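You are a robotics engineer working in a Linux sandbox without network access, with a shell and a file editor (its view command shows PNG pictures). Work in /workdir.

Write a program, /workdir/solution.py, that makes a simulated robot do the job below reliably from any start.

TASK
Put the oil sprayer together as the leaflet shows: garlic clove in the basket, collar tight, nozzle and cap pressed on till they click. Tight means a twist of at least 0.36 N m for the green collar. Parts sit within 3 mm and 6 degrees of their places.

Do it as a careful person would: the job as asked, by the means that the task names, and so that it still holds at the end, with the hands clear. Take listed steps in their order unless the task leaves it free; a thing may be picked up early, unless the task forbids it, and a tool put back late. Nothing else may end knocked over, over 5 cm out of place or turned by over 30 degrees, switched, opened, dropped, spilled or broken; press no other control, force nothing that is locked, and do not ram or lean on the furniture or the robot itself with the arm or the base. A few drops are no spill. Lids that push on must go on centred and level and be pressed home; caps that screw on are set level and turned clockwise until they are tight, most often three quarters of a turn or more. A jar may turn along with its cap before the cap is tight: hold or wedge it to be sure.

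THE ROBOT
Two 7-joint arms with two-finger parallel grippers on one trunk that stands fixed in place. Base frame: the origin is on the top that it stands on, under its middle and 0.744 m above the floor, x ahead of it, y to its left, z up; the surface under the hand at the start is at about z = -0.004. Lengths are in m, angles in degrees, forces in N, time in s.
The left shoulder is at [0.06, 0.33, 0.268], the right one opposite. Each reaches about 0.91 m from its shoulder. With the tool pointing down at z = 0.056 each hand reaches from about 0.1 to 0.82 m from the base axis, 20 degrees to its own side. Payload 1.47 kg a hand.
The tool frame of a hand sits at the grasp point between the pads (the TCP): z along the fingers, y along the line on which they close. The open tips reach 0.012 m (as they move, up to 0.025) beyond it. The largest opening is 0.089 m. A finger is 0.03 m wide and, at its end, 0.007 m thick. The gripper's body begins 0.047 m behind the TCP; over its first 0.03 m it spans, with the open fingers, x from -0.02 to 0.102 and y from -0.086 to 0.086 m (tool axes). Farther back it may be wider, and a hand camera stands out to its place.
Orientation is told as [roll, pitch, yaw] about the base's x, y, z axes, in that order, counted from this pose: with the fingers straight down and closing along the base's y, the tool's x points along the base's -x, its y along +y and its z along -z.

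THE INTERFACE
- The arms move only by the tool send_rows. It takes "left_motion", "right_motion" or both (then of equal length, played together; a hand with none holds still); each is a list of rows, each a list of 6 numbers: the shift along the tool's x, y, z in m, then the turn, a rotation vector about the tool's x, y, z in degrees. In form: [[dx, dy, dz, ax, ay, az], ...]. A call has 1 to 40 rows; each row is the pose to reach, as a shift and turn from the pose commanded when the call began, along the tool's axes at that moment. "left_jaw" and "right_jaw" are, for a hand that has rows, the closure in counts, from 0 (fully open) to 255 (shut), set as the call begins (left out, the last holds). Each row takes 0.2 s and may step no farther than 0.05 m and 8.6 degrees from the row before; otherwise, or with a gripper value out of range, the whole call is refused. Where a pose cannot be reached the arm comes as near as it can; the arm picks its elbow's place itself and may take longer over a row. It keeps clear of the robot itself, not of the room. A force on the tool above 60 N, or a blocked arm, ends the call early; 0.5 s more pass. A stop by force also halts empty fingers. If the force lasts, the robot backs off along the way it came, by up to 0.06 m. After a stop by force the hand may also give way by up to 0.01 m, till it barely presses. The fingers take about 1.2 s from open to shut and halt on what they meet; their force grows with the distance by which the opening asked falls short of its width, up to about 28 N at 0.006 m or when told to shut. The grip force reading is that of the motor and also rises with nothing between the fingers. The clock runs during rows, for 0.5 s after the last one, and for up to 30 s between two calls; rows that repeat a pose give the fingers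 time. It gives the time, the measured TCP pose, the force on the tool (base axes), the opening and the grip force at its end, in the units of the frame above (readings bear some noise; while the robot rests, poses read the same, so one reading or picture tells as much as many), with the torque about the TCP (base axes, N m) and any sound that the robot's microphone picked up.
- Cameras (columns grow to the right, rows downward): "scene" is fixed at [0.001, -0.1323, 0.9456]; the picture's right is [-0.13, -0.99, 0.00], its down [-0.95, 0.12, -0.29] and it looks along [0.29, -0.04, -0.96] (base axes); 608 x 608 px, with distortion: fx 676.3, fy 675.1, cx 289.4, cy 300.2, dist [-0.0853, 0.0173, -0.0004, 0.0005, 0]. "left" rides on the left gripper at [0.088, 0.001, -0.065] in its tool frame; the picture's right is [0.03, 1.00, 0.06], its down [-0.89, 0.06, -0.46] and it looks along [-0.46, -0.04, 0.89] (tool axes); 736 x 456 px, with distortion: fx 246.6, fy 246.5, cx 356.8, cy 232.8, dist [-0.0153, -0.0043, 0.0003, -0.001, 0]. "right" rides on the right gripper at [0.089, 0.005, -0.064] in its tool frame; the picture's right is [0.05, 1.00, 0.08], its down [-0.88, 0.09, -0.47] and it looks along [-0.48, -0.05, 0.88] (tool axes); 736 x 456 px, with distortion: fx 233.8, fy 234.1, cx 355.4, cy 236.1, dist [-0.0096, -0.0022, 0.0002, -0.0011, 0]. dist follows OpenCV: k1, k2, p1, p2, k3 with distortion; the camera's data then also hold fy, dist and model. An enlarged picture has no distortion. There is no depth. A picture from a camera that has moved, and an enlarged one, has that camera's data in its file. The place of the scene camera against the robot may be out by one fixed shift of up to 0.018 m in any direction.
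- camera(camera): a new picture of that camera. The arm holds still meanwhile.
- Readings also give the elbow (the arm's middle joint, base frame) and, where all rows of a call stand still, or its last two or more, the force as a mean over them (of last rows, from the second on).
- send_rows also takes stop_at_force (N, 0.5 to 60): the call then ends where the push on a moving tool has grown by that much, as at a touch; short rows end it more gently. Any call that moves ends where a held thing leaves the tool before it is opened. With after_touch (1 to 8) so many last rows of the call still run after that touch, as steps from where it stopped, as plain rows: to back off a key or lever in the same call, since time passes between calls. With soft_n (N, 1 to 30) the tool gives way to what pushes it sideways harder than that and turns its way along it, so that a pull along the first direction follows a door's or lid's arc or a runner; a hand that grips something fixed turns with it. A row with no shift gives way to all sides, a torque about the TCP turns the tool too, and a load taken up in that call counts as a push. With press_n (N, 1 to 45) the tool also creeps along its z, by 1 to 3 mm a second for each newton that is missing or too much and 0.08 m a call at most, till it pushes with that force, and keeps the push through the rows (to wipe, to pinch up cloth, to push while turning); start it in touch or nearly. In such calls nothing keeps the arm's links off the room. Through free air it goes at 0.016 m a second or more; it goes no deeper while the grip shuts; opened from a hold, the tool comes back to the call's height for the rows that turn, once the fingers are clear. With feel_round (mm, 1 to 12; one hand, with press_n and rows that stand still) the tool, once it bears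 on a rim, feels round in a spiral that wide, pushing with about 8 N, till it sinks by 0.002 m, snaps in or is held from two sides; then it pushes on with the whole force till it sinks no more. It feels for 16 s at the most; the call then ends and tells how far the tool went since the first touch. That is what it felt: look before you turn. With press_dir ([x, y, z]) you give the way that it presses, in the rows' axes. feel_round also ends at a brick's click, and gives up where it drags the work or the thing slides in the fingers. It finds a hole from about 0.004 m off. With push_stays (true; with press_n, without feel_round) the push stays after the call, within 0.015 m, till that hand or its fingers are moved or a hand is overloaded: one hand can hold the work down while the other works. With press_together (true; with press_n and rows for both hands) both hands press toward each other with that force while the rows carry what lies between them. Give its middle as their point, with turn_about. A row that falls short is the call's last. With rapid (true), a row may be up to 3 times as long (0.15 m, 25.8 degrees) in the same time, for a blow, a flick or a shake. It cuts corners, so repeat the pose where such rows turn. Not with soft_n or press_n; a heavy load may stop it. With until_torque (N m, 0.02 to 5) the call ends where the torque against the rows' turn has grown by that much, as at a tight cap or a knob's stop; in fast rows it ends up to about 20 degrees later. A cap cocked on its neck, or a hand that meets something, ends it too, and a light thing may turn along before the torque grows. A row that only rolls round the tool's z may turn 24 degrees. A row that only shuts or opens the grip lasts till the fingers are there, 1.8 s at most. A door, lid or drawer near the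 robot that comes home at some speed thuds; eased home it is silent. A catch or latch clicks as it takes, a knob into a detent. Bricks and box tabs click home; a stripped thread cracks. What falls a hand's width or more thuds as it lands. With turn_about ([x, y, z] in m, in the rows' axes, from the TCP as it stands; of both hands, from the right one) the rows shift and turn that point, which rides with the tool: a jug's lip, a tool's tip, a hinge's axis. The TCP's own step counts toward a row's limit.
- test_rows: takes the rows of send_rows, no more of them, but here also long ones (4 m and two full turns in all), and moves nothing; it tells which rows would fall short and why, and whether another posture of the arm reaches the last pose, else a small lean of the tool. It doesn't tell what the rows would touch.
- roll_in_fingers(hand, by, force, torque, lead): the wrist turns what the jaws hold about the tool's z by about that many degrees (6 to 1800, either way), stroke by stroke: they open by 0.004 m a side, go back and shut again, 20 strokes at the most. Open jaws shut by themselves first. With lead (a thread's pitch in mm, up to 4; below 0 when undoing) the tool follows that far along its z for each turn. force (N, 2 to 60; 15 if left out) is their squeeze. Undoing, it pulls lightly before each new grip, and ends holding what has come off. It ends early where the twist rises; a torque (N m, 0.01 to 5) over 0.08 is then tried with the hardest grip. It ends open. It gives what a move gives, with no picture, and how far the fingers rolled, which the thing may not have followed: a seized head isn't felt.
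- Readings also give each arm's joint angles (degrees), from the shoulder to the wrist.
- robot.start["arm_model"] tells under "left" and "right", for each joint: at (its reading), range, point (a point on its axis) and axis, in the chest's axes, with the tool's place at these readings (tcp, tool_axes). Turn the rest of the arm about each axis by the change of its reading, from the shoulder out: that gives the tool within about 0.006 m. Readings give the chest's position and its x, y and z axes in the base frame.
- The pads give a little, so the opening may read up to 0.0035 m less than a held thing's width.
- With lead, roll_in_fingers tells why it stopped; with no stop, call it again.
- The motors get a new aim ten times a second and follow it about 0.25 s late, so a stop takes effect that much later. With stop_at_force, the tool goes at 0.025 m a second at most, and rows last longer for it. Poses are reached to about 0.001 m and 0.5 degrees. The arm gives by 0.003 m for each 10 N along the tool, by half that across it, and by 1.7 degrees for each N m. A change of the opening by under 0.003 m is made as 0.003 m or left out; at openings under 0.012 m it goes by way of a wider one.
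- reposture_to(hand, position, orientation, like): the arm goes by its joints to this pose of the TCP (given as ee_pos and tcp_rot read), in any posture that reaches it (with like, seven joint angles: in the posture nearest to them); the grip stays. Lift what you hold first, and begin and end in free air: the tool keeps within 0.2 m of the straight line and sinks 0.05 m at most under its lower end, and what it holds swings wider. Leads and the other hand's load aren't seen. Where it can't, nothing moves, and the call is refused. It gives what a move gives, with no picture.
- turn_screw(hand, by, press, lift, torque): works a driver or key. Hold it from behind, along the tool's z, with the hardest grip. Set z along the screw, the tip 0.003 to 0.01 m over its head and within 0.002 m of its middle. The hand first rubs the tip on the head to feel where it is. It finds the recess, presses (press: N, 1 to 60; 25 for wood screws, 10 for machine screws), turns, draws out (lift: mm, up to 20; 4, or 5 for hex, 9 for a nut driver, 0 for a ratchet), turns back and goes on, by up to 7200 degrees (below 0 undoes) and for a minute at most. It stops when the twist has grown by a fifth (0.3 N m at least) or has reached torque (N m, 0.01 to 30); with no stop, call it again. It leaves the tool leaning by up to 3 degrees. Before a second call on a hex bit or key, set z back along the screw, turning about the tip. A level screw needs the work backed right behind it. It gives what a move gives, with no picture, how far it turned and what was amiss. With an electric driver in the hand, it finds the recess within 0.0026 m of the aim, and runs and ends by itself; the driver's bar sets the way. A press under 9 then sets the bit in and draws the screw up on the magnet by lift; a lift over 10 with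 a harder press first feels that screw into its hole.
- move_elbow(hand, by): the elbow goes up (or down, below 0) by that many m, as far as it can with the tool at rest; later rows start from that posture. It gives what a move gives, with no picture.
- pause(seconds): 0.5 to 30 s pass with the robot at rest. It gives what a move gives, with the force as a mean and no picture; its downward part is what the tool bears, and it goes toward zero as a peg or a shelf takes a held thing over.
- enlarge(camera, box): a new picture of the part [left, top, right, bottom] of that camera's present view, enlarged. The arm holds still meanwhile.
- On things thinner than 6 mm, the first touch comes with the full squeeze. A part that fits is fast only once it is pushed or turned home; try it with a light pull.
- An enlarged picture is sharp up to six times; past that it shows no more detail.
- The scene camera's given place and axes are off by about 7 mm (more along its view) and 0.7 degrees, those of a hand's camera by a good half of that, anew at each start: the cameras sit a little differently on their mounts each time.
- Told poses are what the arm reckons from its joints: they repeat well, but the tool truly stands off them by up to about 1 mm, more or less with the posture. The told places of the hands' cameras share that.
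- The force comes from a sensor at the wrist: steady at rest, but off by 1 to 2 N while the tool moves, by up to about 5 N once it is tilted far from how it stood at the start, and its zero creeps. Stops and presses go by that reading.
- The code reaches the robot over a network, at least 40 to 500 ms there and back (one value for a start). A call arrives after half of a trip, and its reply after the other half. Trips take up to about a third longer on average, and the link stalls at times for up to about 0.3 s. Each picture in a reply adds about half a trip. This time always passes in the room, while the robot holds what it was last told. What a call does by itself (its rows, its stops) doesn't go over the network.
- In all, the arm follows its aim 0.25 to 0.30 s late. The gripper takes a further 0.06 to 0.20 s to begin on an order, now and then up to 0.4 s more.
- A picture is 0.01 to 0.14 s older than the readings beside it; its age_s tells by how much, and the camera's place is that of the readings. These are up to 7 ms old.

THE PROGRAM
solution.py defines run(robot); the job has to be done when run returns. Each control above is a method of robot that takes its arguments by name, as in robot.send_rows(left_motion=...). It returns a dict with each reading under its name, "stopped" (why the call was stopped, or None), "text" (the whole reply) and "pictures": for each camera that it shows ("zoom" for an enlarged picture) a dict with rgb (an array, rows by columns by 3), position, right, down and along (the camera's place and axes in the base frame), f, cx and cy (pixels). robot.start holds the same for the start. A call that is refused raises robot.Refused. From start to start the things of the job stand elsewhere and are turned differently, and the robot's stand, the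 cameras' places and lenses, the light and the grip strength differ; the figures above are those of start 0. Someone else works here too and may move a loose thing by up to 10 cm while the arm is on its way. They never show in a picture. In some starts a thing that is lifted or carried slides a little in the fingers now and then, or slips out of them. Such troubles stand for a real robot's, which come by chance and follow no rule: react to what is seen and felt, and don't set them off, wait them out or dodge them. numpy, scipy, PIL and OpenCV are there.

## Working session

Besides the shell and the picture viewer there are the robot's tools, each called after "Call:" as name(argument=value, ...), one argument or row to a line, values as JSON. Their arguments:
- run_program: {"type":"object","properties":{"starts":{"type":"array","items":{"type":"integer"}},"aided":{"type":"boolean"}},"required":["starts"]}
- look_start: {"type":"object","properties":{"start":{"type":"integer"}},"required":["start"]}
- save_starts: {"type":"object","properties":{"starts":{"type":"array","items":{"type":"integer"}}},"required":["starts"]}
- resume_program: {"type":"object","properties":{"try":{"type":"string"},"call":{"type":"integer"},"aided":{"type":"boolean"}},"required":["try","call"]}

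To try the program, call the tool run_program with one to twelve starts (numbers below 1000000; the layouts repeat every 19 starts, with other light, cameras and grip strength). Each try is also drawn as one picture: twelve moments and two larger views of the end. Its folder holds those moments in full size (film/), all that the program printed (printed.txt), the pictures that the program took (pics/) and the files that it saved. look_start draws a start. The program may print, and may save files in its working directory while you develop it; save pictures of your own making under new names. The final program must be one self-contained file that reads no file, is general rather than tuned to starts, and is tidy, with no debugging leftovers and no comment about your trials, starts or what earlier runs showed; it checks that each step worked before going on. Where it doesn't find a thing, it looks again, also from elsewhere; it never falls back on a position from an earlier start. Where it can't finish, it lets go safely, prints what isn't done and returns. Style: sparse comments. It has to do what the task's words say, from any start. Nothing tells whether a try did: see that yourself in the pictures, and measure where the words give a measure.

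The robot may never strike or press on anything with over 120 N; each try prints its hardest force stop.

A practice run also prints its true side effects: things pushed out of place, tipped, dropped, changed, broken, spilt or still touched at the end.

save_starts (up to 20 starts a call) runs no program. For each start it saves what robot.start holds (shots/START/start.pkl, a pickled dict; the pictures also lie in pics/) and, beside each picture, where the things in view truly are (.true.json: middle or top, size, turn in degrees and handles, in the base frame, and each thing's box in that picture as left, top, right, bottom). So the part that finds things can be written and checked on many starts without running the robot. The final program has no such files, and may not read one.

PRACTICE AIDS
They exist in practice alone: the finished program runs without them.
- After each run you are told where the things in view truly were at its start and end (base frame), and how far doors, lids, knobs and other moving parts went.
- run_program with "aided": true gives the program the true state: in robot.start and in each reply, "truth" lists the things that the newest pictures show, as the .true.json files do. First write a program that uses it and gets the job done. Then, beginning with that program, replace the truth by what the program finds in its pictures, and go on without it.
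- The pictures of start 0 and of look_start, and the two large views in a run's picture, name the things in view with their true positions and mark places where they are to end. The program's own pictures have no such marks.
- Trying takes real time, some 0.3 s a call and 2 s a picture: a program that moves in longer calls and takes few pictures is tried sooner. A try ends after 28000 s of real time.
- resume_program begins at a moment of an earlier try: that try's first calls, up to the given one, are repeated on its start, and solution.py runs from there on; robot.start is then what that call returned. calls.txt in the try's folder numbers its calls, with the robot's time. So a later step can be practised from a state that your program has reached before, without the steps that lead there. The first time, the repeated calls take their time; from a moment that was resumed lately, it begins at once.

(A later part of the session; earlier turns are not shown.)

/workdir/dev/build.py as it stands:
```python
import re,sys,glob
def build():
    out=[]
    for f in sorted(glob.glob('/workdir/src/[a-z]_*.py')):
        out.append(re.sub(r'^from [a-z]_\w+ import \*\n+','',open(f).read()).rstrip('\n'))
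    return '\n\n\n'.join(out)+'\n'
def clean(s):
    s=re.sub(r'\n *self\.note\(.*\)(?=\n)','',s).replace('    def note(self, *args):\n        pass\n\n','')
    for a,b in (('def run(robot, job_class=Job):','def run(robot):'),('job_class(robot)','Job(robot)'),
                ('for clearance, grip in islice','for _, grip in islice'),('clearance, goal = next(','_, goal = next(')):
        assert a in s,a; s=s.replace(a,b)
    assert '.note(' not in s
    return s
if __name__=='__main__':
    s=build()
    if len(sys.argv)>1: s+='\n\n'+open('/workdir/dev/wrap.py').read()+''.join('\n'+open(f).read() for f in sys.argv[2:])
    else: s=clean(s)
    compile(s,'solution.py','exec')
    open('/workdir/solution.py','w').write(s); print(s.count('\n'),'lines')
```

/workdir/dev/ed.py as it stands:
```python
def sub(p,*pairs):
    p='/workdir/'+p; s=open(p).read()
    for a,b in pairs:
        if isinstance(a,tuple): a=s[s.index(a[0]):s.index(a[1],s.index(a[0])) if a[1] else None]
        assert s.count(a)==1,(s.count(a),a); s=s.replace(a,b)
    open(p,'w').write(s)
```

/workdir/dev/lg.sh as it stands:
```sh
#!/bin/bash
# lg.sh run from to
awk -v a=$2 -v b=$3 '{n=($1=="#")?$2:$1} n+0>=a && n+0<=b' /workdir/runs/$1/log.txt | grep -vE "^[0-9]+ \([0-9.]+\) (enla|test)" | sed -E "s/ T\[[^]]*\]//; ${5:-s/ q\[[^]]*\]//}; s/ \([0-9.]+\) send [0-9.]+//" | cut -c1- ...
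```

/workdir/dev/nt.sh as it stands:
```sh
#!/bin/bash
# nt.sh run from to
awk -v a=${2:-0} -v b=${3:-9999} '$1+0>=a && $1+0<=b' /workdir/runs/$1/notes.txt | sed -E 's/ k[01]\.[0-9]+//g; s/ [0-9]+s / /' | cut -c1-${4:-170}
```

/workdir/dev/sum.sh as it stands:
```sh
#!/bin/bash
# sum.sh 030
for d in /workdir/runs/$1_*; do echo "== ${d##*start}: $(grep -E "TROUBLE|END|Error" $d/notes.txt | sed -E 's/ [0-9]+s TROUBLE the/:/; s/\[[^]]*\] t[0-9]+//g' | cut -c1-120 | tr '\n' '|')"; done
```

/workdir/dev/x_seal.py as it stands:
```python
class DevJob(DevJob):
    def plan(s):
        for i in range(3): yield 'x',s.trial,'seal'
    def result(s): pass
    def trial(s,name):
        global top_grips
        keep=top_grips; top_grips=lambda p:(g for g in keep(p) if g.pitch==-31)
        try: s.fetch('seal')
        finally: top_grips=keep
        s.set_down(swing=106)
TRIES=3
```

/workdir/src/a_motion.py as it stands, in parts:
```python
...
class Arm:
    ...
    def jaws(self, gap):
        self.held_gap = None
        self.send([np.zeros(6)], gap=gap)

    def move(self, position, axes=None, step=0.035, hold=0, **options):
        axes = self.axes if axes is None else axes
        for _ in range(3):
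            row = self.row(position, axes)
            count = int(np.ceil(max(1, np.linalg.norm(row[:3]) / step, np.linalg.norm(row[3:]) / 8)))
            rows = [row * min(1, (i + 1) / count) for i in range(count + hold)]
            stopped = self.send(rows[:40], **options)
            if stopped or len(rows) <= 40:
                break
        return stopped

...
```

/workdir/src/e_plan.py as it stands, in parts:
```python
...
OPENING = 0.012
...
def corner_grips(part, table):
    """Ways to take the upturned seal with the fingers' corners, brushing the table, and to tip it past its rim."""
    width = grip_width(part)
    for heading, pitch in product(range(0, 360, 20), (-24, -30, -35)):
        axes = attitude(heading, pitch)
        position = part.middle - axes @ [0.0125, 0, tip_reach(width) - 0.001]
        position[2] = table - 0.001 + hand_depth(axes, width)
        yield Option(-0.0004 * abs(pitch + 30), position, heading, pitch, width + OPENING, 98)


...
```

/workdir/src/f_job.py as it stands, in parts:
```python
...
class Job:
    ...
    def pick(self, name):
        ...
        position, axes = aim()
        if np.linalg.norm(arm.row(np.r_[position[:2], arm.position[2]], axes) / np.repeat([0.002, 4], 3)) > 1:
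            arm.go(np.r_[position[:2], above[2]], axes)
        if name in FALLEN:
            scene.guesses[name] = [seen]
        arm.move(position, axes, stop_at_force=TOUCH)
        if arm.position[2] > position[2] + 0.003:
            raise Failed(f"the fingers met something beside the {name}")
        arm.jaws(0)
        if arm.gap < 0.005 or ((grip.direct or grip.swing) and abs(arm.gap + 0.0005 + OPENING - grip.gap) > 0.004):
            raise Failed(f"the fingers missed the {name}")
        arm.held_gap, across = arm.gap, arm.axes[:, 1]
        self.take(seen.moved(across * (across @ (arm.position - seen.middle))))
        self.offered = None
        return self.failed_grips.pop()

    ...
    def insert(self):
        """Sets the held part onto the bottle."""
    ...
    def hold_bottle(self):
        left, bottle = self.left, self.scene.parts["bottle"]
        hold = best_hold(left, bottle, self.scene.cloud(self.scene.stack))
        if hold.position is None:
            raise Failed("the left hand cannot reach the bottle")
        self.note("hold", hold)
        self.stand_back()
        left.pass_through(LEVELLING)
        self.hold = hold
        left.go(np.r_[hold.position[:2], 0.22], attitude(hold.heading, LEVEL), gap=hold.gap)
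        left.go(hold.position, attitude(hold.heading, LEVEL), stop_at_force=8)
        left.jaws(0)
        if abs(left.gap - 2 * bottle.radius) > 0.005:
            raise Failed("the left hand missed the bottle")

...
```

Call:
run_program(
  starts=[85,87],
  aided=true,
)

```text
start 85: the program ran to its end; ended at 745 s after 477 calls; force stops 1, the hardest at 60 N; side effects: none; picture: runs/038_start85/film.png
truly, at the start (base frame, m): garlic oil bottle middle [0.328, -0.412, 0.051], turned -98.0 degrees; infuser basket middle [0.423, -0.208, 0.045], turned 165.0 degrees; peeled garlic clove middle [0.332, -0.485, 0.0], turned -20.0 degrees; blue seal middle [0.255, -0.213, -0.002], turned -114.0 degrees; white pump middle [0.217, -0.407, 0.028], turned -154.0 degrees; green collar middle [0.185, -0.56, 0.009], turned -107.0 degrees; green nozzle middle [0.317, -0.354, 0.001], turned 35.0 degrees; steel cap middle [0.37, -0.591, 0.012], turned -92.0 degrees; threaded spindle middle [0.398, -0.102, 0.052], turned 97.0 degrees; spindle holder middle [0.398, -0.102, 0.009], turned -83.0 degrees; bronze press head middle [0.332, 0.01, 0.008], turned 78.0 degrees; red hand grip middle [0.42, 0.002, 0.001], turned -70.0 degrees; black thumb nut middle [0.328, -0.094, 0.002], turned 41.0 degrees; pasta press leaflet middle [0.6, 0.062, 0.128], turned -96.0 degrees; bronze washer middle [0.274, -0.083, -0.004], turned -117.0 degrees; pasta press stand middle [0.393, 0.15, 0.033], turned -95.0 degrees
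truly, at the end (base frame, m): garlic oil bottle middle [0.328, -0.412, 0.051], turned -98.0 degrees; infuser basket middle [0.423, -0.208, 0.045], turned 165.0 degrees; peeled garlic clove middle [0.332, -0.485, 0.0], turned -20.0 degrees; blue seal middle [0.275, -0.677, -0.002], turned 164.0 degrees; white pump middle [0.217, -0.407, 0.028], turned -154.0 degrees; green collar middle [0.185, -0.56, 0.009], turned -107.0 degrees; green nozzle middle [0.317, -0.354, 0.001], turned 35.0 degrees; steel cap middle [0.37, -0.591, 0.012], turned -92.0 degrees; oil sprayer leaflet middle [0.554, -0.385, 0.128], turned -96.0 degrees; white piston middle [0.31, 0.363, 0.009], turned -98.0 degrees; fettuccine die middle [0.266, 0.273, 0.001], turned -129.0 degrees; pump holder middle [0.334, -0.248, 0.004], turned -89.0 degrees; gas ring leaflet middle [0.511, -0.84, 0.128], turned -96.0 degrees; pasta press stand middle [0.393, 0.15, 0.033], turned -95.0 degrees

start 87: the program ran to its end; ended at 852 s after 519 calls; force stops 0; side effects: none; picture: runs/038_start87/film.png
truly, at the start (base frame, m): garlic oil bottle middle [0.267, -0.328, 0.053], turned 148.0 degrees; infuser basket middle [0.264, -0.175, 0.048], turned -137.0 degrees; peeled garlic clove middle [0.422, -0.298, 0.003], turned 91.0 degrees; blue seal middle [0.403, -0.388, 0.001], turned -140.0 degrees; white pump middle [0.373, -0.311, 0.03], turned 25.0 degrees; green collar middle [0.397, -0.527, 0.012], turned 87.0 degrees; green nozzle middle [0.301, -0.067, 0.004], turned -169.0 degrees; steel cap middle [0.286, -0.415, 0.015], turned -102.0 degrees; threaded spindle middle [0.392, -0.045, 0.049], turned 82.0 degrees; spindle holder middle [0.392, -0.045, 0.01], turned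 -98.0 degrees; black thumb nut middle [0.332, 0.006, 0.004], turned 134.0 degrees; red hand grip middle [0.39, 0.058, 0.003], turned -75.0 degrees; bronze press head middle [0.303, 0.065, 0.01], turned 102.0 degrees; bronze washer middle [0.27, -0.003, -0.001], turned -91.0 degrees; pump holder middle [0.353, -0.19, 0.007], turned -96.0 degrees; pasta press leaflet middle [0.581, 0.147, 0.135], turned -90.0 degrees
truly, at the end (base frame, m): garlic oil bottle middle [0.267, -0.328, 0.053], turned 148.0 degrees; infuser basket middle [0.264, -0.175, 0.048], turned -137.0 degrees; peeled garlic clove middle [0.422, -0.298, 0.003], turned 91.0 degrees; blue seal middle [-0.01, -0.587, 0.001], turned 166.0 degrees; white pump middle [0.373, -0.311, 0.03], turned 25.0 degrees; green collar middle [0.397, -0.527, 0.012], turned 87.0 degrees; green nozzle middle [0.301, -0.067, 0.004], turned -169.0 degrees; steel cap middle [0.286, -0.415, 0.015], turned -102.0 degrees; white piston middle [0.297, 0.415, 0.011], turned -97.0 degrees; fettuccine die middle [0.282, 0.33, 0.004], turned -60.0 degrees; gas ring leaflet middle [0.584, -0.743, 0.135], turned -90.0 degrees; oil sprayer leaflet middle [0.583, -0.303, 0.135], turned -90.0 degrees; pasta press stand middle [0.35, 0.201, 0.039], turned -76.0 degrees; pump holder middle [0.353, -0.19, 0.007], turned -96.0 degrees
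```

```bash
cd /workdir && for s in 85 87; do echo == $s; grep -E "TRY|TROUBLE|Error" runs/038_start$s/notes.txt | cut -d' ' -f3-; done
```

```text
== 85
TRY 41 0 0 0 z -0.8 F 1.0 3.5 gap 0.5 gf 28 lost 0.31 true dz -0
TRY 41 0 0 2 z -0.7 F 1.1 3.1 gap -0.6 gf 3 HELD 0.51 true dz 13
TRY 27 0 0 0 z -0.4 F 1.1 4.7 gap -0.8 gf 28 HELD 0.55 true dz 12
TRY 27 0 0 2 z -0.2 F 0.7 2.6 gap -0.8 gf 4 HELD 0.53 true dz 12
TRY 41 0 8 0 z -0.7 F 0.8 3.0 gap -1.1 gf 28 HELD 0.55 true dz 12
TRY 41 0 8 2 z -0.5 F 0.8 3.0 gap -1.1 gf 4 HELD 0.55 true dz 13
TRY 27 0 8 0 z -0.1 F 1.1 1.0 gap -0.8 gf 28 lost 0.45 true dz -0
TRY 27 0 8 2 z -0.3 F 0.6 2.7 gap -0.8 gf 3 HELD 0.55 true dz 13
TRY 41 -10 11 0 z -0.8 F 1.2 2.4 gap -1.1 gf 28 HELD 0.52 true dz 12
TRY 41 -10 11 2 z -0.9 F 0.1 2.6 gap -1.1 gf 2 HELD 0.55 true dz 13
TRY 27 -10 11 0 z -0.5 F 0.7 2.6 gap -1.2 gf 28 HELD 0.54 true dz 13
TRY 27 -10 11 2 z -0.2 F 0.6 1.6 gap -0.8 gf 4 HELD 0.55 true dz 12
TRY 41 -18 11 0 z -0.5 F 0.5 3.3 gap -1.1 gf 28 HELD 0.49 true dz 11
TRY 41 -18 11 2 z -0.9 F 0.2 2.5 gap -1.1 gf 3 HELD 0.54 true dz 12
TRY 27 -18 11 0 z -0.3 F 0.5 2.4 gap -1.2 gf 28 HELD 0.55 true dz 12
TRY 27 -18 11 2 z -0.4 F 3.0 5.7 gap -0.8 gf 6 HELD 0.55 true dz 13
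TRY 41 -18 13.5 0 z -1.0 F -0.1 2.4 gap -1.1 gf 28 HELD 0.54 true dz 11
TRY 41 -18 13.5 2 z -0.8 F 0.3 2.6 gap -1.1 gf 2 HELD 0.53 true dz 12
TRY 27 -18 13.5 0 z -0.4 F 0.4 2.7 gap -1.2 gf 28 HELD 0.57 true dz 13
TRY 27 -18 13.5 2 z -0.3 F 0.7 1.9 gap -0.8 gf 4 HELD 0.57 true dz 13
TRY 41 -24 12 0 z -0.8 F 0.6 2.9 gap -1.1 gf 28 HELD 0.50 true dz 12
TRY 41 -24 12 2 z -0.7 F 0.2 2.4 gap -1.1 gf 1 HELD 0.52 true dz 12
TRY 27 -24 12 0 z -0.2 F 1.4 2.6 gap -1.2 gf 28 HELD 0.54 true dz 13
TRY 27 -24 12 2 z -0.1 F 1.1 1.5 gap -0.8 gf 3 HELD 0.55 true dz 12
TRY 41 -30 12.5 0 z -0.1 F -0.2 2.3 gap -1.1 gf 28 HELD 0.47 true dz 12
TRY 41 -30 12.5 2 z -0.7 F 0.0 3.4 gap -1.1 gf 1 HELD 0.46 true dz 13
TRY 27 -30 12.5 0 z -0.6 F 1.8 2.6 gap -1.2 gf 26 HELD 0.55 true dz 13
TRY 27 -30 12.5 2 z -0.2 F 1.0 1.3 gap -0.8 gf 4 HELD 0.56 true dz 12
== 87
TRY 41 0 0 0 z -0.6 F 0.0 4.2 gap -0.7 gf 28 lost 0.46 true dz -0
TRY 41 0 0 2 z -0.3 F 0.3 3.0 gap -1.1 gf 1 HELD 0.45 true dz 12
TRY 27 0 0 0 z -0.2 F 0.0 7.2 gap -3.2 gf 28 lost 0.47 true dz 11
TRY 27 0 0 2 z -0.5 F 0.5 2.6 gap -1.1 gf 4 HELD 0.49 true dz 12
TRY 41 0 8 0 z -0.4 F 0.2 4.1 gap -1.5 gf 28 HELD 0.52 true dz 12
TRY 41 0 8 2 z -1.2 F 0.6 4.5 gap -1.5 gf 0 HELD 0.51 true dz 12
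TRY 27 0 8 0 z -0.8 F 2.5 5.6 gap -2.1 gf 28 HELD 0.47 true dz 11
TRY 27 0 8 2 z -0.6 F 0.5 2.2 gap -0.7 gf 3 HELD 0.50 true dz 12
TRY 41 -10 11 0 z -1.0 F 0.3 3.0 gap -1.1 gf 28 HELD 0.48 true dz 12
TRY 41 -10 11 2 z -0.7 F -0.3 6.2 gap -1.1 gf 2 HELD 0.48 true dz 13
TRY 27 -10 11 0 z -0.9 F 0.5 7.8 gap -3.6 gf 28 lost 0.49 true dz 12
TRY 27 -10 11 2 z -0.2 F -0.6 1.5 gap -0.7 gf 2 HELD 0.50 true dz 13
TRY 41 -18 11 0 z -0.3 F -0.3 3.4 gap -1.5 gf 28 HELD 0.51 true dz 11
TRY 41 -18 11 2 z -0.6 F 0.1 2.1 gap -1.1 gf 1 HELD 0.49 true dz 12
TRY 27 -18 11 0 z -0.7 F 0.2 6.9 gap -3.6 gf 28 lost 0.43 true dz 12
TRY 27 -18 11 2 z -0.6 F 0.2 2.4 gap -1.1 gf 3 HELD 0.52 true dz 13
TRY 41 -18 13.5 0 z -0.8 F -0.5 3.8 gap -1.5 gf 28 HELD 0.52 true dz 12
TRY 41 -18 13.5 2 z -0.9 F -0.4 2.5 gap -1.5 gf 1 HELD 0.51 true dz 12
TRY 27 -18 13.5 0 z -0.5 F -0.4 8.9 gap -5.7 gf 28 lost -0.09 true dz 1
TRY 27 -18 13.5 2 z -0.3 F -0.3 2.9 gap -0.4 gf 5 HELD 0.50 true dz 13
TRY 41 -24 12 0 z -0.9 F 1.3 5.8 gap -0.7 gf 27 lost 0.50 true dz -0
TRY 41 -24 12 2 z -0.8 F 1.2 2.7 gap -0.4 gf 4 HELD 0.46 true dz 12
TRY 27 -24 12 0 z -1.0 F 0.2 7.1 gap -2.8 gf 28 HELD 0.41 true dz 13
TRY 27 -24 12 2 z -0.6 F 1.3 1.1 gap -0.4 gf 5 HELD 0.51 true dz 13
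TRY 41 -30 12.5 0 z -0.9 F 1.5 5.0 gap -0.4 gf 28 lost 0.26 true dz 0
TRY 41 -30 12.5 2 z -1.0 F 1.1 2.5 gap -1.1 gf 2 HELD 0.47 true dz 12
TRY 27 -30 12.5 0 z -0.8 F 1.7 7.2 gap -3.6 gf 27 lost -0.09 true dz 0
TROUBLE not flat
TROUBLE the seal was not found
TROUBLE the seal was not found
```

```bash
cd /workdir && cat > /tmp/e.py <<'EOF'
import sys; sys.path.insert(0,'/workdir/dev')
from ed import sub
sub('src/e_plan.py',
('(-24, -30, -35)','(-22, -28, -34)'),('abs(pitch + 30), position, heading, pitch, width + OPENING, 98)','abs(pitch + 28), position, heading, pitch, width + OPENING, 97)'))
sub('src/f_job.py',
('''        arm.jaws(0)
        if arm.gap < 0.005 or''','''        # A hard grip would squeeze the rubber seal out of the fingers.
        arm.close(grip.gap - OPENING - 0.0025 if name == "seal" else 0)
        if arm.gap < 0.005 or'''),
('''        left.jaws(0)
''','''        left.close()
'''),
('''            arm.jaws(0)
''','''            arm.close()
'''))
sub('src/a_motion.py',('''    def move(self, position, axes=None''','''    def close(self, gap=0):
        self.jaws(gap)
        self.shut = True

    def move(self, position, axes=None'''))
EOF
python /tmp/e.py; python dev/build.py dev dev/x_seal.py
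```

```text
1800 lines
```

Call:
run_program(
  starts=[85,87,95,114],
  aided=true,
)

```text
start 85: the program ran to its end; ended at 538 s after 249 calls; force stops 0; side effects: none; picture: runs/039_start85/film.png
truly, at the start (base frame, m): garlic oil bottle middle [0.328, -0.412, 0.051], turned -98.0 degrees; infuser basket middle [0.423, -0.208, 0.045], turned 165.0 degrees; peeled garlic clove middle [0.332, -0.485, 0.0], turned -20.0 degrees; blue seal middle [0.255, -0.213, -0.002], turned -114.0 degrees; white pump middle [0.217, -0.407, 0.028], turned -154.0 degrees; green collar middle [0.185, -0.56, 0.009], turned -107.0 degrees; green nozzle middle [0.317, -0.354, 0.001], turned 35.0 degrees; steel cap middle [0.37, -0.591, 0.012], turned -92.0 degrees; threaded spindle middle [0.398, -0.102, 0.052], turned 97.0 degrees; spindle holder middle [0.398, -0.102, 0.009], turned -83.0 degrees; bronze press head middle [0.332, 0.01, 0.008], turned 78.0 degrees; red hand grip middle [0.42, 0.002, 0.001], turned -70.0 degrees; black thumb nut middle [0.328, -0.094, 0.002], turned 41.0 degrees; pasta press leaflet middle [0.6, 0.062, 0.128], turned -96.0 degrees; bronze washer middle [0.274, -0.083, -0.004], turned -117.0 degrees; pasta press stand middle [0.393, 0.15, 0.033], turned -95.0 degrees
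truly, at the end (base frame, m): garlic oil bottle middle [0.328, -0.412, 0.051], turned -98.0 degrees; infuser basket middle [0.423, -0.208, 0.045], turned 165.0 degrees; peeled garlic clove middle [0.332, -0.485, 0.0], turned -20.0 degrees; blue seal middle [0.221, -0.668, -0.002], turned -32.0 degrees; white pump middle [0.217, -0.407, 0.028], turned -154.0 degrees; green collar middle [0.185, -0.56, 0.009], turned -107.0 degrees; green nozzle middle [0.317, -0.354, 0.001], turned 35.0 degrees; steel cap middle [0.37, -0.591, 0.012], turned -92.0 degrees; oil sprayer leaflet middle [0.554, -0.385, 0.128], turned -96.0 degrees; white piston middle [0.31, 0.363, 0.009], turned -98.0 degrees; fettuccine die middle [0.266, 0.273, 0.001], turned -129.0 degrees; pump holder middle [0.334, -0.248, 0.004], turned -89.0 degrees; gas ring leaflet middle [0.511, -0.84, 0.128], turned -96.0 degrees; pasta press stand middle [0.393, 0.15, 0.033], turned -95.0 degrees

start 87: the program ran to its end; ended at 324 s after 164 calls; force stops 0; side effects: none; picture: runs/039_start87/film.png
truly, at the start (base frame, m): garlic oil bottle middle [0.267, -0.328, 0.053], turned 148.0 degrees; infuser basket middle [0.264, -0.175, 0.048], turned -137.0 degrees; peeled garlic clove middle [0.422, -0.298, 0.003], turned 91.0 degrees; blue seal middle [0.403, -0.388, 0.001], turned -140.0 degrees; white pump middle [0.373, -0.311, 0.03], turned 25.0 degrees; green collar middle [0.397, -0.527, 0.012], turned 87.0 degrees; green nozzle middle [0.301, -0.067, 0.004], turned -169.0 degrees; steel cap middle [0.286, -0.415, 0.015], turned -102.0 degrees; threaded spindle middle [0.392, -0.045, 0.049], turned 82.0 degrees; spindle holder middle [0.392, -0.045, 0.01], turned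 -98.0 degrees; black thumb nut middle [0.332, 0.006, 0.004], turned 134.0 degrees; red hand grip middle [0.39, 0.058, 0.003], turned -75.0 degrees; bronze press head middle [0.303, 0.065, 0.01], turned 102.0 degrees; bronze washer middle [0.27, -0.003, -0.001], turned -91.0 degrees; pump holder middle [0.353, -0.19, 0.007], turned -96.0 degrees; pasta press leaflet middle [0.581, 0.147, 0.135], turned -90.0 degrees
truly, at the end (base frame, m): garlic oil bottle middle [0.267, -0.328, 0.053], turned 148.0 degrees; infuser basket middle [0.264, -0.175, 0.048], turned -137.0 degrees; peeled garlic clove middle [0.422, -0.298, 0.003], turned 91.0 degrees; blue seal middle [0.181, -0.604, 0.001], turned -17.0 degrees; white pump middle [0.373, -0.311, 0.03], turned 25.0 degrees; green collar middle [0.397, -0.527, 0.012], turned 87.0 degrees; green nozzle middle [0.301, -0.067, 0.004], turned -169.0 degrees; steel cap middle [0.286, -0.415, 0.015], turned -102.0 degrees; white piston middle [0.297, 0.415, 0.011], turned -97.0 degrees; fettuccine die middle [0.282, 0.33, 0.004], turned -60.0 degrees; gas ring leaflet middle [0.584, -0.743, 0.135], turned -90.0 degrees; oil sprayer leaflet middle [0.583, -0.303, 0.135], turned -90.0 degrees; pasta press stand middle [0.35, 0.201, 0.039], turned -76.0 degrees; pump holder middle [0.353, -0.19, 0.007], turned -96.0 degrees

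start 95: the program ran to its end; ended at 366 s after 166 calls; force stops 0; side effects: none; picture: runs/039_start95/film.png
truly, at the start (base frame, m): garlic oil bottle middle [0.246, -0.009, 0.055], turned 112.0 degrees; infuser basket middle [0.225, -0.135, 0.049], turned 9.0 degrees; peeled garlic clove middle [0.364, -0.38, 0.003], turned -146.0 degrees; blue seal middle [0.25, -0.31, 0.001], turned -92.0 degrees; white pump middle [0.308, -0.199, 0.031], turned -4.0 degrees; green collar middle [0.332, -0.261, 0.012], turned 171.0 degrees; green nozzle middle [0.44, 0.006, 0.004], turned 148.0 degrees; steel cap middle [0.2, -0.405, 0.015], turned -159.0 degrees; threaded spindle middle [0.403, 0.063, 0.054], turned 116.0 degrees; spindle holder middle [0.403, 0.063, 0.011], turned -64.0 degrees; pasta press leaflet middle [0.569, 0.204, 0.12], turned -89.0 degrees; black thumb nut middle [0.326, 0.05, 0.005], turned 100.0 degrees; red hand grip middle [0.378, 0.15, 0.003], turned -95.0 degrees; pump holder middle [0.372, -0.103, 0.007], turned -113.0 degrees; oil sprayer leaflet middle [0.54, -0.242, 0.12], turned -95.0 degrees; bronze press head middle [0.269, 0.141, 0.01], turned 96.0 degrees
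truly, at the end (base frame, m): garlic oil bottle middle [0.246, -0.009, 0.055], turned 112.0 degrees; infuser basket middle [0.225, -0.135, 0.049], turned 9.0 degrees; peeled garlic clove middle [0.364, -0.38, 0.003], turned -146.0 degrees; blue seal middle [0.225, -0.576, 0.001], turned 18.0 degrees; white pump middle [0.308, -0.199, 0.031], turned -4.0 degrees; green collar middle [0.332, -0.261, 0.012], turned 171.0 degrees; green nozzle middle [0.44, 0.006, 0.004], turned 148.0 degrees; steel cap middle [0.2, -0.405, 0.015], turned -159.0 degrees; gas ring leaflet middle [0.48, -0.672, 0.12], turned -96.0 degrees; fettuccine die middle [0.288, 0.433, 0.003], turned -101.0 degrees; pasta press stand middle [0.337, 0.285, 0.037], turned -95.0 degrees; white piston middle [0.32, 0.551, 0.011], turned -72.0 degrees; oil sprayer leaflet middle [0.54, -0.242, 0.12], turned -95.0 degrees; pasta press leaflet middle [0.569, 0.204, 0.12], turned -89.0 degrees

start 114: the program ran to its end; ended at 453 s after 206 calls; force stops 0; side effects: none; picture: runs/039_start114/film.png
truly, at the start (base frame, m): garlic oil bottle middle [0.246, -0.009, 0.055], turned 112.0 degrees; infuser basket middle [0.225, -0.135, 0.049], turned 9.0 degrees; peeled garlic clove middle [0.364, -0.38, 0.003], turned -146.0 degrees; blue seal middle [0.25, -0.31, 0.001], turned -92.0 degrees; white pump middle [0.308, -0.199, 0.031], turned -4.0 degrees; green collar middle [0.332, -0.261, 0.012], turned 171.0 degrees; green nozzle middle [0.44, 0.006, 0.004], turned 148.0 degrees; steel cap middle [0.2, -0.405, 0.015], turned -159.0 degrees; gas ring leaflet middle [0.48, -0.672, 0.12], turned -96.0 degrees; threaded spindle middle [0.403, 0.063, 0.054], turned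 116.0 degrees; oil sprayer leaflet middle [0.54, -0.242, 0.12], turned -95.0 degrees; spindle holder middle [0.403, 0.063, 0.011], turned -64.0 degrees; pasta press leaflet middle [0.569, 0.204, 0.12], turned -89.0 degrees; pump holder middle [0.372, -0.103, 0.007], turned -113.0 degrees; black thumb nut middle [0.326, 0.05, 0.005], turned 100.0 degrees; red hand grip middle [0.378, 0.15, 0.003], turned -95.0 degrees
truly, at the end (base frame, m):
```

```bash
cd /workdir && for s in 85 87 95 114; do echo == $s; dev/nt.sh 039_start$s 31 400 60 | grep -E "examine|held|TROUBLE|Error"; done
```

```text
== 85
43 held seal tilt 105.8 (106) err[0.1 -0.4 1.6] 0.5718 moved
60 examine seal tilt 179.9 (180) err[-0.1 0.5 -0.4] 0.5666
69 TROUBLE the part slipped out of the fingers
106 examine seal tilt 179.8 (180) err[-0.2 0.2 -0.6] 0.5628
115 TROUBLE the part slipped out of the fingers
153 examine seal tilt 179.9 (180) err[0.0 0.4 -0.6] 0.5544
165 held seal tilt 82.7 (83) err[-0.4 0.6 -0.8] 0.5881 moved
178 examine seal tilt 0.2 (0) err[0.5 -0.0 0.1] 0.639
190 held seal tilt 105.6 (106) err[3.5 0.6 0.0] 0.5655 moved
204 examine seal tilt 179.8 (180) err[-0.8 0.5 -0.5] 0.5479
216 held seal tilt 81.7 (82) err[-1.6 -0.2 -0.1] 0.5912 move
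229 examine seal tilt 0.4 (0) err[0.7 0.1 0.1] 0.6429
241 held seal tilt 105.8 (106) err[2.4 0.8 0.4] 0.5983 moved
== 87
42 held seal tilt 105.7 (106) err[2.9 0.2 1.2] 0.5343 moved[
58 examine seal tilt 179.6 (180) err[-0.1 -1.0 0.2] 0.5345
70 held seal tilt 82.0 (83) err[-2.8 -0.7 0.6] 0.5571 moved[
86 examine seal tilt 0.1 (0) err[0.4 0.1 0.2] 0.5988
98 held seal tilt 105.8 (106) err[2.6 0.0 0.3] 0.5977 moved[
117 examine seal tilt 179.8 (180) err[-0.2 -0.8 -0.2] 0.5461
129 held seal tilt 83.1 (84) err[-0.7 -0.4 -1.1] 0.563 moved
144 examine seal tilt 0.3 (0) err[0.6 0.0 0.5] 0.5669
156 held seal tilt 105.9 (106) err[1.9 0.4 1.0] 0.5652 moved
== 95
42 held seal tilt 105.4 (105) err[2.4 0.4 0.4] 0.5785 moved[
59 examine seal tilt 179.7 (106) err[-16.6 0.9 -26.2] 0.5606
72 held seal tilt 82.3 (83) err[-2.1 0.8 -1.0] 0.5511 moved[
86 examine seal tilt 0.4 (0) err[0.2 -0.3 -0.1] 0.6409
98 held seal tilt 106.0 (106) err[2.4 0.4 -0.0] 0.5692 moved
115 examine seal tilt 179.5 (180) err[0.1 -0.5 0.4] 0.5527
127 held seal tilt 82.5 (83) err[-2.7 0.5 0.5] 0.5718 moved[
143 examine seal tilt 0.2 (0) err[0.4 -0.7 0.3] 0.631
155 held seal tilt 105.5 (106) err[3.6 0.2 -1.0] 0.5745 move
== 114
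43 held seal tilt 105.8 (106) err[1.9 0.2 1.1] 0.5681 moved[
59 examine seal tilt 179.8 (180) err[0.7 0.6 0.7] 0.5522
72 held seal tilt 82.0 (83) err[-2.9 -0.5 1.1] 0.561 moved[-
86 examine seal tilt 0.4 (0) err[0.4 0.1 1.1] 0.6178
94 TROUBLE the part slipped out of the fingers
130 examine seal tilt 0.2 (0) err[0.5 0.8 1.4] 0.6681
142 held seal tilt 106.2 (106) err[2.7 0.2 0.7] 0.5805 moved
156 examine seal tilt 179.7 (106) err[-17.9 6.5 -28.3] 0.547
168 held seal tilt 82.5 (83) err[-3.2 0.1 0.8] 0.5639 moved[
185 examine seal tilt 0.3 (0) err[1.0 0.6 1.1] 0.6346
197 held seal tilt 105.6 (106) err[2.5 -0.4 1.6] 0.5862 move
```

```bash
cd /workdir && dev/lg.sh 039_start85 62 70 150; dev/lg.sh 039_start85 111 116 150;  dev/lg.sh 039_start85 158 162 150; dev/lg.sh 039_start114 91 95 150
```

```text
# 62 grip 0.025 [255.4 -674.5 20.6] h-60 p-28 g52 s97
# 63 confirm seal k0.966 tilt 179.9 (180) err[-0.6 -0.6 -0.3] 0.6063
64 r [255.7 -673.6 49.5] [-0.4 -28.1 120.1] F[-0.4 0.1 -0.1] g51.6   seal 256 -675 -2 y154.0 t180
# 65 confirm seal k0.964 tilt 179.9 (180) err[-0.7 -0.5 -0.4] 0.6299
66 r [254.9 -674.2 20.9] [0.2 -28.1 120.3] F[-0.5 0.1 0.0] g51.6   seal 256 -675 -2 y154.0 t180
67 r [254.5 -674.6 21.4] [0.1 -28.1 119.9] F[-0.1 0.7 0.8] g39.6   seal 255 -675 -2 y153.0 t180
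# 67 carry 0.01911 [236.8 -664.1 13.8] h10 p69 g52 s0
68 r [254.6 -674.8 41.1] [0.1 -28.0 119.9] F[-0.4 -0.2 -0.3] g39.6   seal 255 -675 18 y153.0 t179
69 r [237.3 -663.8 41.2] [0.2 -0.1 -170.2] F[-0.2 0.2 0.0] g36.7 row 11: the held thing left the tool  seal 254 -669 -2 y-147.0 t180
# 69 TROUBLE the part slipped out of the fingers
70 r [237.3 -663.8 41.2] [0.2 -0.1 -170.2] F[-0.1 0.2 0.2] g48.8   seal 254 -669 -2 y-147.0 t180
# 111 confirm seal k0.963 tilt 179.8 (180) err[-1.0 -0.1 -0.6] 0.6215
112 r [253.5 -667.4 20.6] [-0.6 -27.9 120.2] F[-0.4 0.0 -0.1] g51.6   seal 254 -669 -2 y-147.0 t180
113 r [253.3 -667.5 21.4] [-0.4 -27.8 120.1] F[-0.2 0.2 -0.1] g39.6   seal 254 -669 -1 y-147.0 t179
# 113 carry 0.01921 [236.6 -664.1 13.5] h10 p69 g52 s0
114 r [253.5 -667.2 41.4] [-0.3 -27.8 120.0] F[-0.4 0.1 -0.2] g39.6   seal 255 -668 18 y-147.0 t179
115 r [236.3 -665.1 41.1] [0.1 52.7 -170.1] F[0.3 1.0 0.0] g36.7 row 18: the held thing left the tool  seal 284 -659 -2 y-75.0 t180
# 115 TROUBLE the part slipped out of the fingers
116 r [236.2 -664.7 40.8] [0.0 52.7 -170.2] F[0.4 1.0 0.1] g48.8   seal 284 -659 -2 y-75.0 t180
# 158 confirm seal k0.963 tilt 179.9 (180) err[-0.6 -0.0 -0.6] 0.6227
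159 r [284.5 -658.8 21.1] [-0.2 -27.9 120.2] F[-0.3 -0.3 -0.3] g51.2   seal 284 -659 -2 y-75.0 t180
160 r [284.4 -658.8 21.4] [0.0 -27.9 120.1] F[0.3 0.0 1.5] g38.9   seal 285 -659 -2 y-76.0 t180
# 160 carry 0.02382 [256.5 -664.2 14.7] h10 p69 g51 s0
161 r [284.0 -658.3 55.6] [0.1 -27.9 120.0] F[-0.3 -0.1 -0.6] g38.9   seal 284 -658 33 y-76.0 t180
162 r [256.2 -665.1 57.2] [0.3 52.5 -169.7] F[0.1 1.2 -0.3] g38.9   seal 280 -661 53 y-50.0 t100
# 91 confirm seal k0.988 tilt 0.4 (0) err[-0.3 0.1 0.9] 0.673
92 r [288.1 -519.9 26.4] [0.1 -30.8 130.2] F[0.6 0.0 0.1] g52.4   seal 285 -516 1 y-166.0 t0
93 r [288.2 -519.8 26.3] [0.1 -30.7 130.3] F[1.1 0.3 -0.1] g40.8   seal 285 -516 1 y-166.0 t0
# 93 carry 0.025 [264.1 -539.2 20.4] h50 p75 g53 s0
94 r [288.3 -519.7 45.9] [0.1 -30.7 130.3] F[1.1 0.0 -0.2] g38.4 row 2: the held thing left the tool  seal 286 -516 1 y-157.0 t0
# 94 TROUBLE the part slipped out of the fingers
95 r [288.3 -519.7 45.9] [0.1 -30.7 130.3] F[0.9 0.2 0.0] g50.4   seal 286 -516 1 y-157.0 t0
```

```bash
cd /workdir && sed -i 's/position\[2\] = table - 0.001 + hand_depth/position[2] = table - 0.0016 + hand_depth/' src/e_plan.py && python dev/build.py dev
```

```text
1788 lines
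```

Call:
run_program(
  starts=[99,114,115,116,117,119],
  aided=true,
)

```text
start 99: the program ran to its end; ended at 1207 s after 596 calls; force stops 0; side effects: none; picture: runs/040_start99/film.png
truly, at the start (base frame, m): garlic oil bottle middle [0.213, -0.194, 0.06], turned 109.0 degrees; infuser basket middle [0.409, -0.057, 0.054], turned 155.0 degrees; peeled garlic clove middle [0.27, -0.069, 0.007], turned 5.0 degrees; blue seal middle [0.325, -0.394, 0.005], turned 177.0 degrees; white pump middle [0.397, -0.185, 0.036], turned 45.0 degrees; green collar middle [0.188, -0.261, 0.016], turned 32.0 degrees; green nozzle middle [0.319, -0.317, 0.008], turned -168.0 degrees; steel cap middle [0.334, -0.245, 0.02], turned 94.0 degrees; threaded spindle middle [0.396, 0.109, 0.058], turned 98.0 degrees; oil sprayer leaflet middle [0.55, -0.194, 0.136], turned -95.0 degrees; pump holder middle [0.345, -0.052, 0.011], turned -95.0 degrees; spindle holder middle [0.396, 0.109, 0.015], turned -82.0 degrees; black thumb nut middle [0.327, 0.091, 0.009], turned 102.0 degrees; bronze washer middle [0.274, 0.085, 0.002], turned -111.0 degrees; red hand grip middle [0.409, 0.199, 0.006], turned -118.0 degrees; pasta press leaflet middle [0.586, 0.254, 0.136], turned -95.0 degrees
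truly, at the end (base frame, m): garlic oil bottle middle [0.225, -0.156, 0.06], turned 108.0 degrees; infuser basket middle [0.225, -0.156, 0.068], turned -46.0 degrees; peeled garlic clove middle [0.227, -0.156, 0.025], turned 56.0 degrees; blue seal middle [0.226, -0.156, 0.122], turned 179.0 degrees; white pump middle [0.225, -0.156, 0.123], turned -125.0 degrees; green collar middle [0.225, -0.156, 0.126], turned -44.0 degrees; green nozzle middle [0.225, -0.156, 0.159], turned 175.0 degrees; steel cap middle [0.225, -0.156, 0.155], turned 101.0 degrees; gas ring leaflet middle [0.497, -0.639, 0.136], turned -92.0 degrees; pasta press stand middle [0.335, 0.32, 0.04], turned -95.0 degrees; fettuccine die middle [0.262, 0.436, 0.008], turned -124.0 degrees; pasta press leaflet middle [0.586, 0.254, 0.136], turned -95.0 degrees; bronze press head middle [0.315, 0.181, 0.014], turned 59.0 degrees; red hand grip middle [0.409, 0.199, 0.006], turned -118.0 degrees; threaded spindle middle [0.396, 0.109, 0.058], turned 98.0 degrees

start 114: the program ran to its end; ended at 1618 s after 755 calls; force stops 0; side effects: none; picture: runs/040_start114/film.png
truly, at the start (base frame, m): garlic oil bottle middle [0.246, -0.009, 0.055], turned 112.0 degrees; infuser basket middle [0.225, -0.135, 0.049], turned 9.0 degrees; peeled garlic clove middle [0.364, -0.38, 0.003], turned -146.0 degrees; blue seal middle [0.25, -0.31, 0.001], turned -92.0 degrees; white pump middle [0.308, -0.199, 0.031], turned -4.0 degrees; green collar middle [0.332, -0.261, 0.012], turned 171.0 degrees; green nozzle middle [0.44, 0.006, 0.004], turned 148.0 degrees; steel cap middle [0.2, -0.405, 0.015], turned -159.0 degrees; gas ring leaflet middle [0.48, -0.672, 0.12],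 turned -96.0 degrees; threaded spindle middle [0.403, 0.063, 0.054], turned 116.0 degrees; oil sprayer leaflet middle [0.54, -0.242, 0.12], turned -95.0 degrees; spindle holder middle [0.403, 0.063, 0.011], turned -64.0 degrees; pasta press leaflet middle [0.569, 0.204, 0.12], turned -89.0 degrees; pump holder middle [0.372, -0.103, 0.007], turned -113.0 degrees; black thumb nut middle [0.326, 0.05, 0.005], turned 100.0 degrees; red hand grip middle [0.378, 0.15, 0.003], turned -95.0 degrees
truly, at the end (base frame, m): garlic oil bottle middle [0.281, -0.12, 0.055], turned 91.0 degrees; infuser basket middle [0.282, -0.119, 0.063], turned 112.0 degrees; peeled garlic clove middle [0.282, -0.122, 0.021], turned -53.0 degrees; blue seal middle [0.281, -0.12, 0.116], turned -67.0 degrees; white pump middle [0.281, -0.12, 0.117], turned -1.0 degrees; green collar middle [0.281, -0.12, 0.119], turned -77.0 degrees; green nozzle middle [0.281, -0.12, 0.151], turned 28.0 degrees; steel cap middle [0.281, -0.12, 0.149], turned -147.0 degrees; gas ring leaflet middle [0.48, -0.672, 0.12], turned -96.0 degrees; fettuccine die middle [0.288, 0.433, 0.003], turned -101.0 degrees; pasta press stand middle [0.337, 0.285, 0.037], turned -95.0 degrees; white piston middle [0.32, 0.551, 0.011], turned -72.0 degrees; oil sprayer leaflet middle [0.54, -0.242, 0.12], turned -95.0 degrees; pasta press leaflet middle [0.569, 0.204, 0.12], turned -89.0 degrees

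start 115: the program ran to its end; ended at 2102 s after 958 calls; force stops 1, the hardest at 60 N; side effects: none; picture: runs/040_start115/film.png
truly, at the start (base frame, m): garlic oil bottle middle [0.225, -0.156, 0.052], turned -124.0 degrees; infuser basket middle [0.402, -0.119, 0.047], turned 106.0 degrees; peeled garlic clove middle [0.286, -0.246, 0.003], turned 137.0 degrees; blue seal middle [0.405, -0.044, 0.002], turned -99.0 degrees; white pump middle [0.357, -0.356, 0.03], turned 167.0 degrees; green collar middle [0.344, -0.192, 0.011], turned 172.0 degrees; green nozzle middle [0.263, -0.332, 0.004], turned 124.0 degrees; steel cap middle [0.359, -0.275, 0.015], turned -104.0 degrees; threaded spindle middle [0.377, 0.038, 0.053], turned 47.0 degrees; gas ring leaflet middle [0.485, -0.666, 0.135], turned -96.0 degrees; oil sprayer leaflet middle [0.54, -0.218, 0.135], turned -93.0 degrees; spindle holder middle [0.377, 0.038, 0.012], turned -133.0 degrees; pump holder middle [0.29, -0.092, 0.007], turned -74.0 degrees; black thumb nut middle [0.281, 0.051, 0.005], turned 93.0 degrees; red hand grip middle [0.375, 0.137, 0.003], turned -55.0 degrees; bronze washer middle [0.223, 0.059, -0.001], turned -122.0 degrees
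truly, at the end (base frame, m): garlic oil bottle middle [0.218, -0.16, 0.052], turned -127.0 degrees; infuser basket middle [0.218, -0.161, 0.06], turned 107.0 degrees; peeled garlic clove middle [0.218, -0.159, 0.02], turned 130.0 degrees; blue seal middle [0.219, -0.161, 0.11], turned -116.0 degrees; white pump middle [0.219, -0.161, 0.11], turned -163.0 degrees; green collar middle [0.218, -0.16, 0.113], turned -75.0 degrees; green nozzle middle [0.219, -0.161, 0.143], turned 18.0 degrees; steel cap middle [0.218, -0.16, 0.14], turned -99.0 degrees; gas ring leaflet middle [0.485, -0.666, 0.135], turned -96.0 degrees; fettuccine die middle [0.325, 0.452, 0.004], turned -54.0 degrees; white piston middle [0.315, 0.539, 0.011], turned -115.0 degrees; pasta press stand middle [0.294, 0.269, 0.036], turned -94.0 degrees; pasta press leaflet middle [0.565, 0.232, 0.135], turned -93.0 degrees; oil sprayer leaflet middle [0.54, -0.218, 0.135], turned -93.0 degrees

start 116: the program ran to its end; ended at 436 s after 251 calls; force stops 0; side effects: none; picture: runs/040_start116/film.png
truly, at the start (base frame, m): garlic oil bottle middle [0.274, -0.29, 0.054], turned -97.0 degrees; infuser basket middle [0.425, -0.178, 0.049], turned 86.0 degrees; peeled garlic clove middle [0.336, -0.257, 0.004], turned 153.0 degrees; blue seal middle [0.289, -0.107, 0.002], turned -108.0 degrees; white pump middle [0.427, -0.4, 0.031], turned 11.0 degrees; green collar middle [0.428, -0.307, 0.013], turned 107.0 degrees; green nozzle middle [0.287, -0.176, 0.005], turned -38.0 degrees; steel cap middle [0.31, -0.344, 0.016], turned -18.0 degrees; threaded spindle middle [0.382, -0.022, 0.057], turned 110.0 degrees; spindle holder middle [0.382, -0.022, 0.013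], turned -70.0 degrees; black thumb nut middle [0.316, -0.044, 0.006], turned 69.0 degrees; bronze washer middle [0.295, 0.017, 0.0], turned -117.0 degrees; pump holder middle [0.366, -0.155, 0.008], turned -87.0 degrees; red hand grip middle [0.386, 0.097, 0.004], turned -128.0 degrees; bronze press head middle [0.277, 0.081, 0.012], turned 93.0 degrees; pasta press leaflet middle [0.567, 0.179, 0.121], turned -87.0 degrees
truly, at the end (base frame, m): garlic oil bottle middle [0.279, -0.287, 0.054], turned -94.0 degrees; infuser basket middle [0.279, -0.288, 0.062], turned 90.0 degrees; peeled garlic clove middle [0.278, -0.288, 0.021], turned 26.0 degrees; blue seal middle [0.279, -0.287, 0.113], turned -114.0 degrees; white pump middle [0.279, -0.287, 0.114], turned 6.0 degrees; green collar middle [0.279, -0.287, 0.117], turned 150.0 degrees; green nozzle middle [0.279, -0.287, 0.148], turned -38.0 degrees; steel cap middle [0.279, -0.287, 0.144], turned -18.0 degrees; white piston middle [0.283, 0.432, 0.013], turned -107.0 degrees; fettuccine die middle [0.224, 0.328, 0.005], turned -86.0 degrees; gas ring leaflet middle [0.608, -0.71, 0.121], turned -87.0 degrees; pasta press stand middle [0.309, 0.212, 0.036], turned -87.0 degrees; pasta press leaflet middle [0.567, 0.179, 0.121], turned -87.0 degrees; oil sprayer leaflet middle [0.577, -0.236, 0.121], turned -83.0 degrees

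start 117: the program ran to its end; ended at 487 s after 280 calls; force stops 0; side effects: none; picture: runs/040_start117/film.png
truly, at the start (base frame, m): garlic oil bottle middle [0.235, -0.237, 0.052], turned 99.0 degrees; infuser basket middle [0.28, -0.062, 0.046], turned 75.0 degrees; peeled garlic clove middle [0.27, -0.316, 0.003], turned -24.0 degrees; blue seal middle [0.295, -0.266, 0.001], turned 105.0 degrees; white pump middle [0.355, -0.262, 0.03], turned 161.0 degrees; green collar middle [0.393, -0.332, 0.011], turned -14.0 degrees; green nozzle middle [0.388, -0.398, 0.004], turned -42.0 degrees; steel cap middle [0.249, -0.448, 0.015], turned 89.0 degrees; threaded spindle middle [0.413, 0.014, 0.052], turned 67.0 degrees; spindle holder middle [0.413, 0.014, 0.011], turned -113.0 degrees; pump holder middle [0.388, -0.139, 0.007], turned -104.0 degrees; black thumb nut middle [0.347, 0.05, 0.005], turned 73.0 degrees; bronze washer middle [0.272, 0.018, -0.001], turned -123.0 degrees; oil sprayer leaflet middle [0.562, -0.262, 0.135], turned -93.0 degrees; red hand grip middle [0.406, 0.11, 0.004], turned -95.0 degrees; bronze press head middle [0.3, 0.106, 0.01], turned 93.0 degrees
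truly, at the end (base frame, m): garlic oil bottle middle [0.234, -0.236, 0.052], turned 97.0 degrees; infuser basket middle [0.234, -0.236, 0.059], turned 54.0 degrees; peeled garlic clove middle [0.234, -0.234, 0.02], turned 54.0 degrees; blue seal middle [0.234, -0.236, 0.109], turned 154.0 degrees; white pump middle [0.234, -0.236, 0.11], turned 157.0 degrees; green collar middle [0.234, -0.236, 0.112], turned 82.0 degrees; green nozzle middle [0.234, -0.236, 0.142], turned -39.0 degrees; steel cap middle [0.234, -0.236, 0.139], turned 89.0 degrees; gas ring leaflet middle [0.537, -0.702, 0.135], turned -93.0 degrees; fettuccine die middle [0.326, 0.384, 0.004], turned -137.0 degrees; white piston middle [0.319, 0.509, 0.01], turned -72.0 degrees; pasta press stand middle [0.335, 0.257, 0.039], turned -95.0 degrees; oil sprayer leaflet middle [0.562, -0.262, 0.135], turned -93.0 degrees; pasta press leaflet middle [0.588, 0.187, 0.135], turned -93.0 degrees

start 119: the program ran to its end; ended at 534 s after 305 calls; force stops 0; side effects: none; picture: runs/040_start119/film.png
truly, at the start (base frame, m): garlic oil bottle middle [0.216, -0.291, 0.056], turned -94.0 degrees; infuser basket middle [0.332, -0.26, 0.05], turned -130.0 degrees; peeled garlic clove middle [0.409, -0.164, 0.002], turned 38.0 degrees; blue seal middle [0.229, -0.142, 0.0], turned -98.0 degrees; white pump middle [0.412, -0.35, 0.031], turned -139.0 degrees; green collar middle [0.237, -0.4, 0.011], turned 127.0 degrees; green nozzle middle [0.26, -0.483, 0.003], turned -104.0 degrees; steel cap middle [0.319, -0.355, 0.015], turned -8.0 degrees; threaded spindle middle [0.33, 0.01, 0.047], turned 101.0 degrees; spindle holder middle [0.33, 0.01, 0.009], turned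 -79.0 degrees; black thumb nut middle [0.267, 0.01, 0.003], turned 96.0 degrees; pump holder middle [0.333, -0.131, 0.006], turned -91.0 degrees; gas ring leaflet middle [0.597, -0.685, 0.133], turned -84.0 degrees; bronze washer middle [0.235, -0.045, -0.003], turned -58.0 degrees; red hand grip middle [0.313, 0.095, 0.002], turned -84.0 degrees; bronze press head middle [0.223, 0.086, 0.008], turned 96.0 degrees
truly, at the end (base frame, m): garlic oil bottle middle [0.259, -0.2, 0.056], turned -95.0 degrees; infuser basket middle [0.259, -0.2, 0.065], turned -132.0 degrees; peeled garlic clove middle [0.257, -0.204, 0.021], turned -26.0 degrees; blue seal middle [0.259, -0.199, 0.12], turned -109.0 degrees; white pump middle [0.258, -0.2, 0.121], turned -124.0 degrees; green collar middle [0.259, -0.2, 0.123], turned -54.0 degrees; green nozzle middle [0.258, -0.2, 0.157], turned -34.0 degrees; steel cap middle [0.259, -0.2, 0.153], turned -4.0 degrees; white piston middle [0.244, 0.386, 0.01], turned -140.0 degrees; gas ring leaflet middle [0.597, -0.685, 0.133], turned -84.0 degrees; pasta press stand middle [0.3, 0.242, 0.036], turned -81.0 degrees; pasta press leaflet middle [0.506, 0.2, 0.133], turned -84.0 degrees; fettuccine die middle [0.16, 0.385, 0.003], turned -98.0 degrees; oil sprayer leaflet middle [0.552, -0.247, 0.133], turned -84.0 degrees
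```

```bash
cd /workdir && dev/sum.sh 040; grep -l leant runs/040_*/log.txt
```

```text
== 114: 64: part slipped out of the fingers|159: part slipped out of the fingers|508: part slipped out of the fingers|584: part slipped out of the fingers|629: part slipped out of the fingers|690: part slipped out of the fingers|755 2371s END bas clo sea pum col noz cap ['snap'] 1617.6|
== 115: 295: nozzle is not on the bottle|409: nozzle is not on the bottle|456: fingers met something beside the nozzle|614: nozzle does not stand up|761: nozzle does not stand up|958 3041s END bas clo sea pum col noz cap ['snap'] 2102.3|
== 116: 251 853s END bas clo sea pum col noz cap ['snap'] 435.5|
== 117: 280 931s END bas clo sea pum col noz cap ['snap'] 486.7|
== 119: 305 929s END bas clo sea pum col noz cap ['snap'] 534.1|
== 99: 64: part slipped out of the fingers|108: part slipped out of the fingers|222: part slipped out of the fingers|313: pump is no longer where it was|596 2423s END bas clo sea pum col noz cap ['snap'] 1207.0|
```

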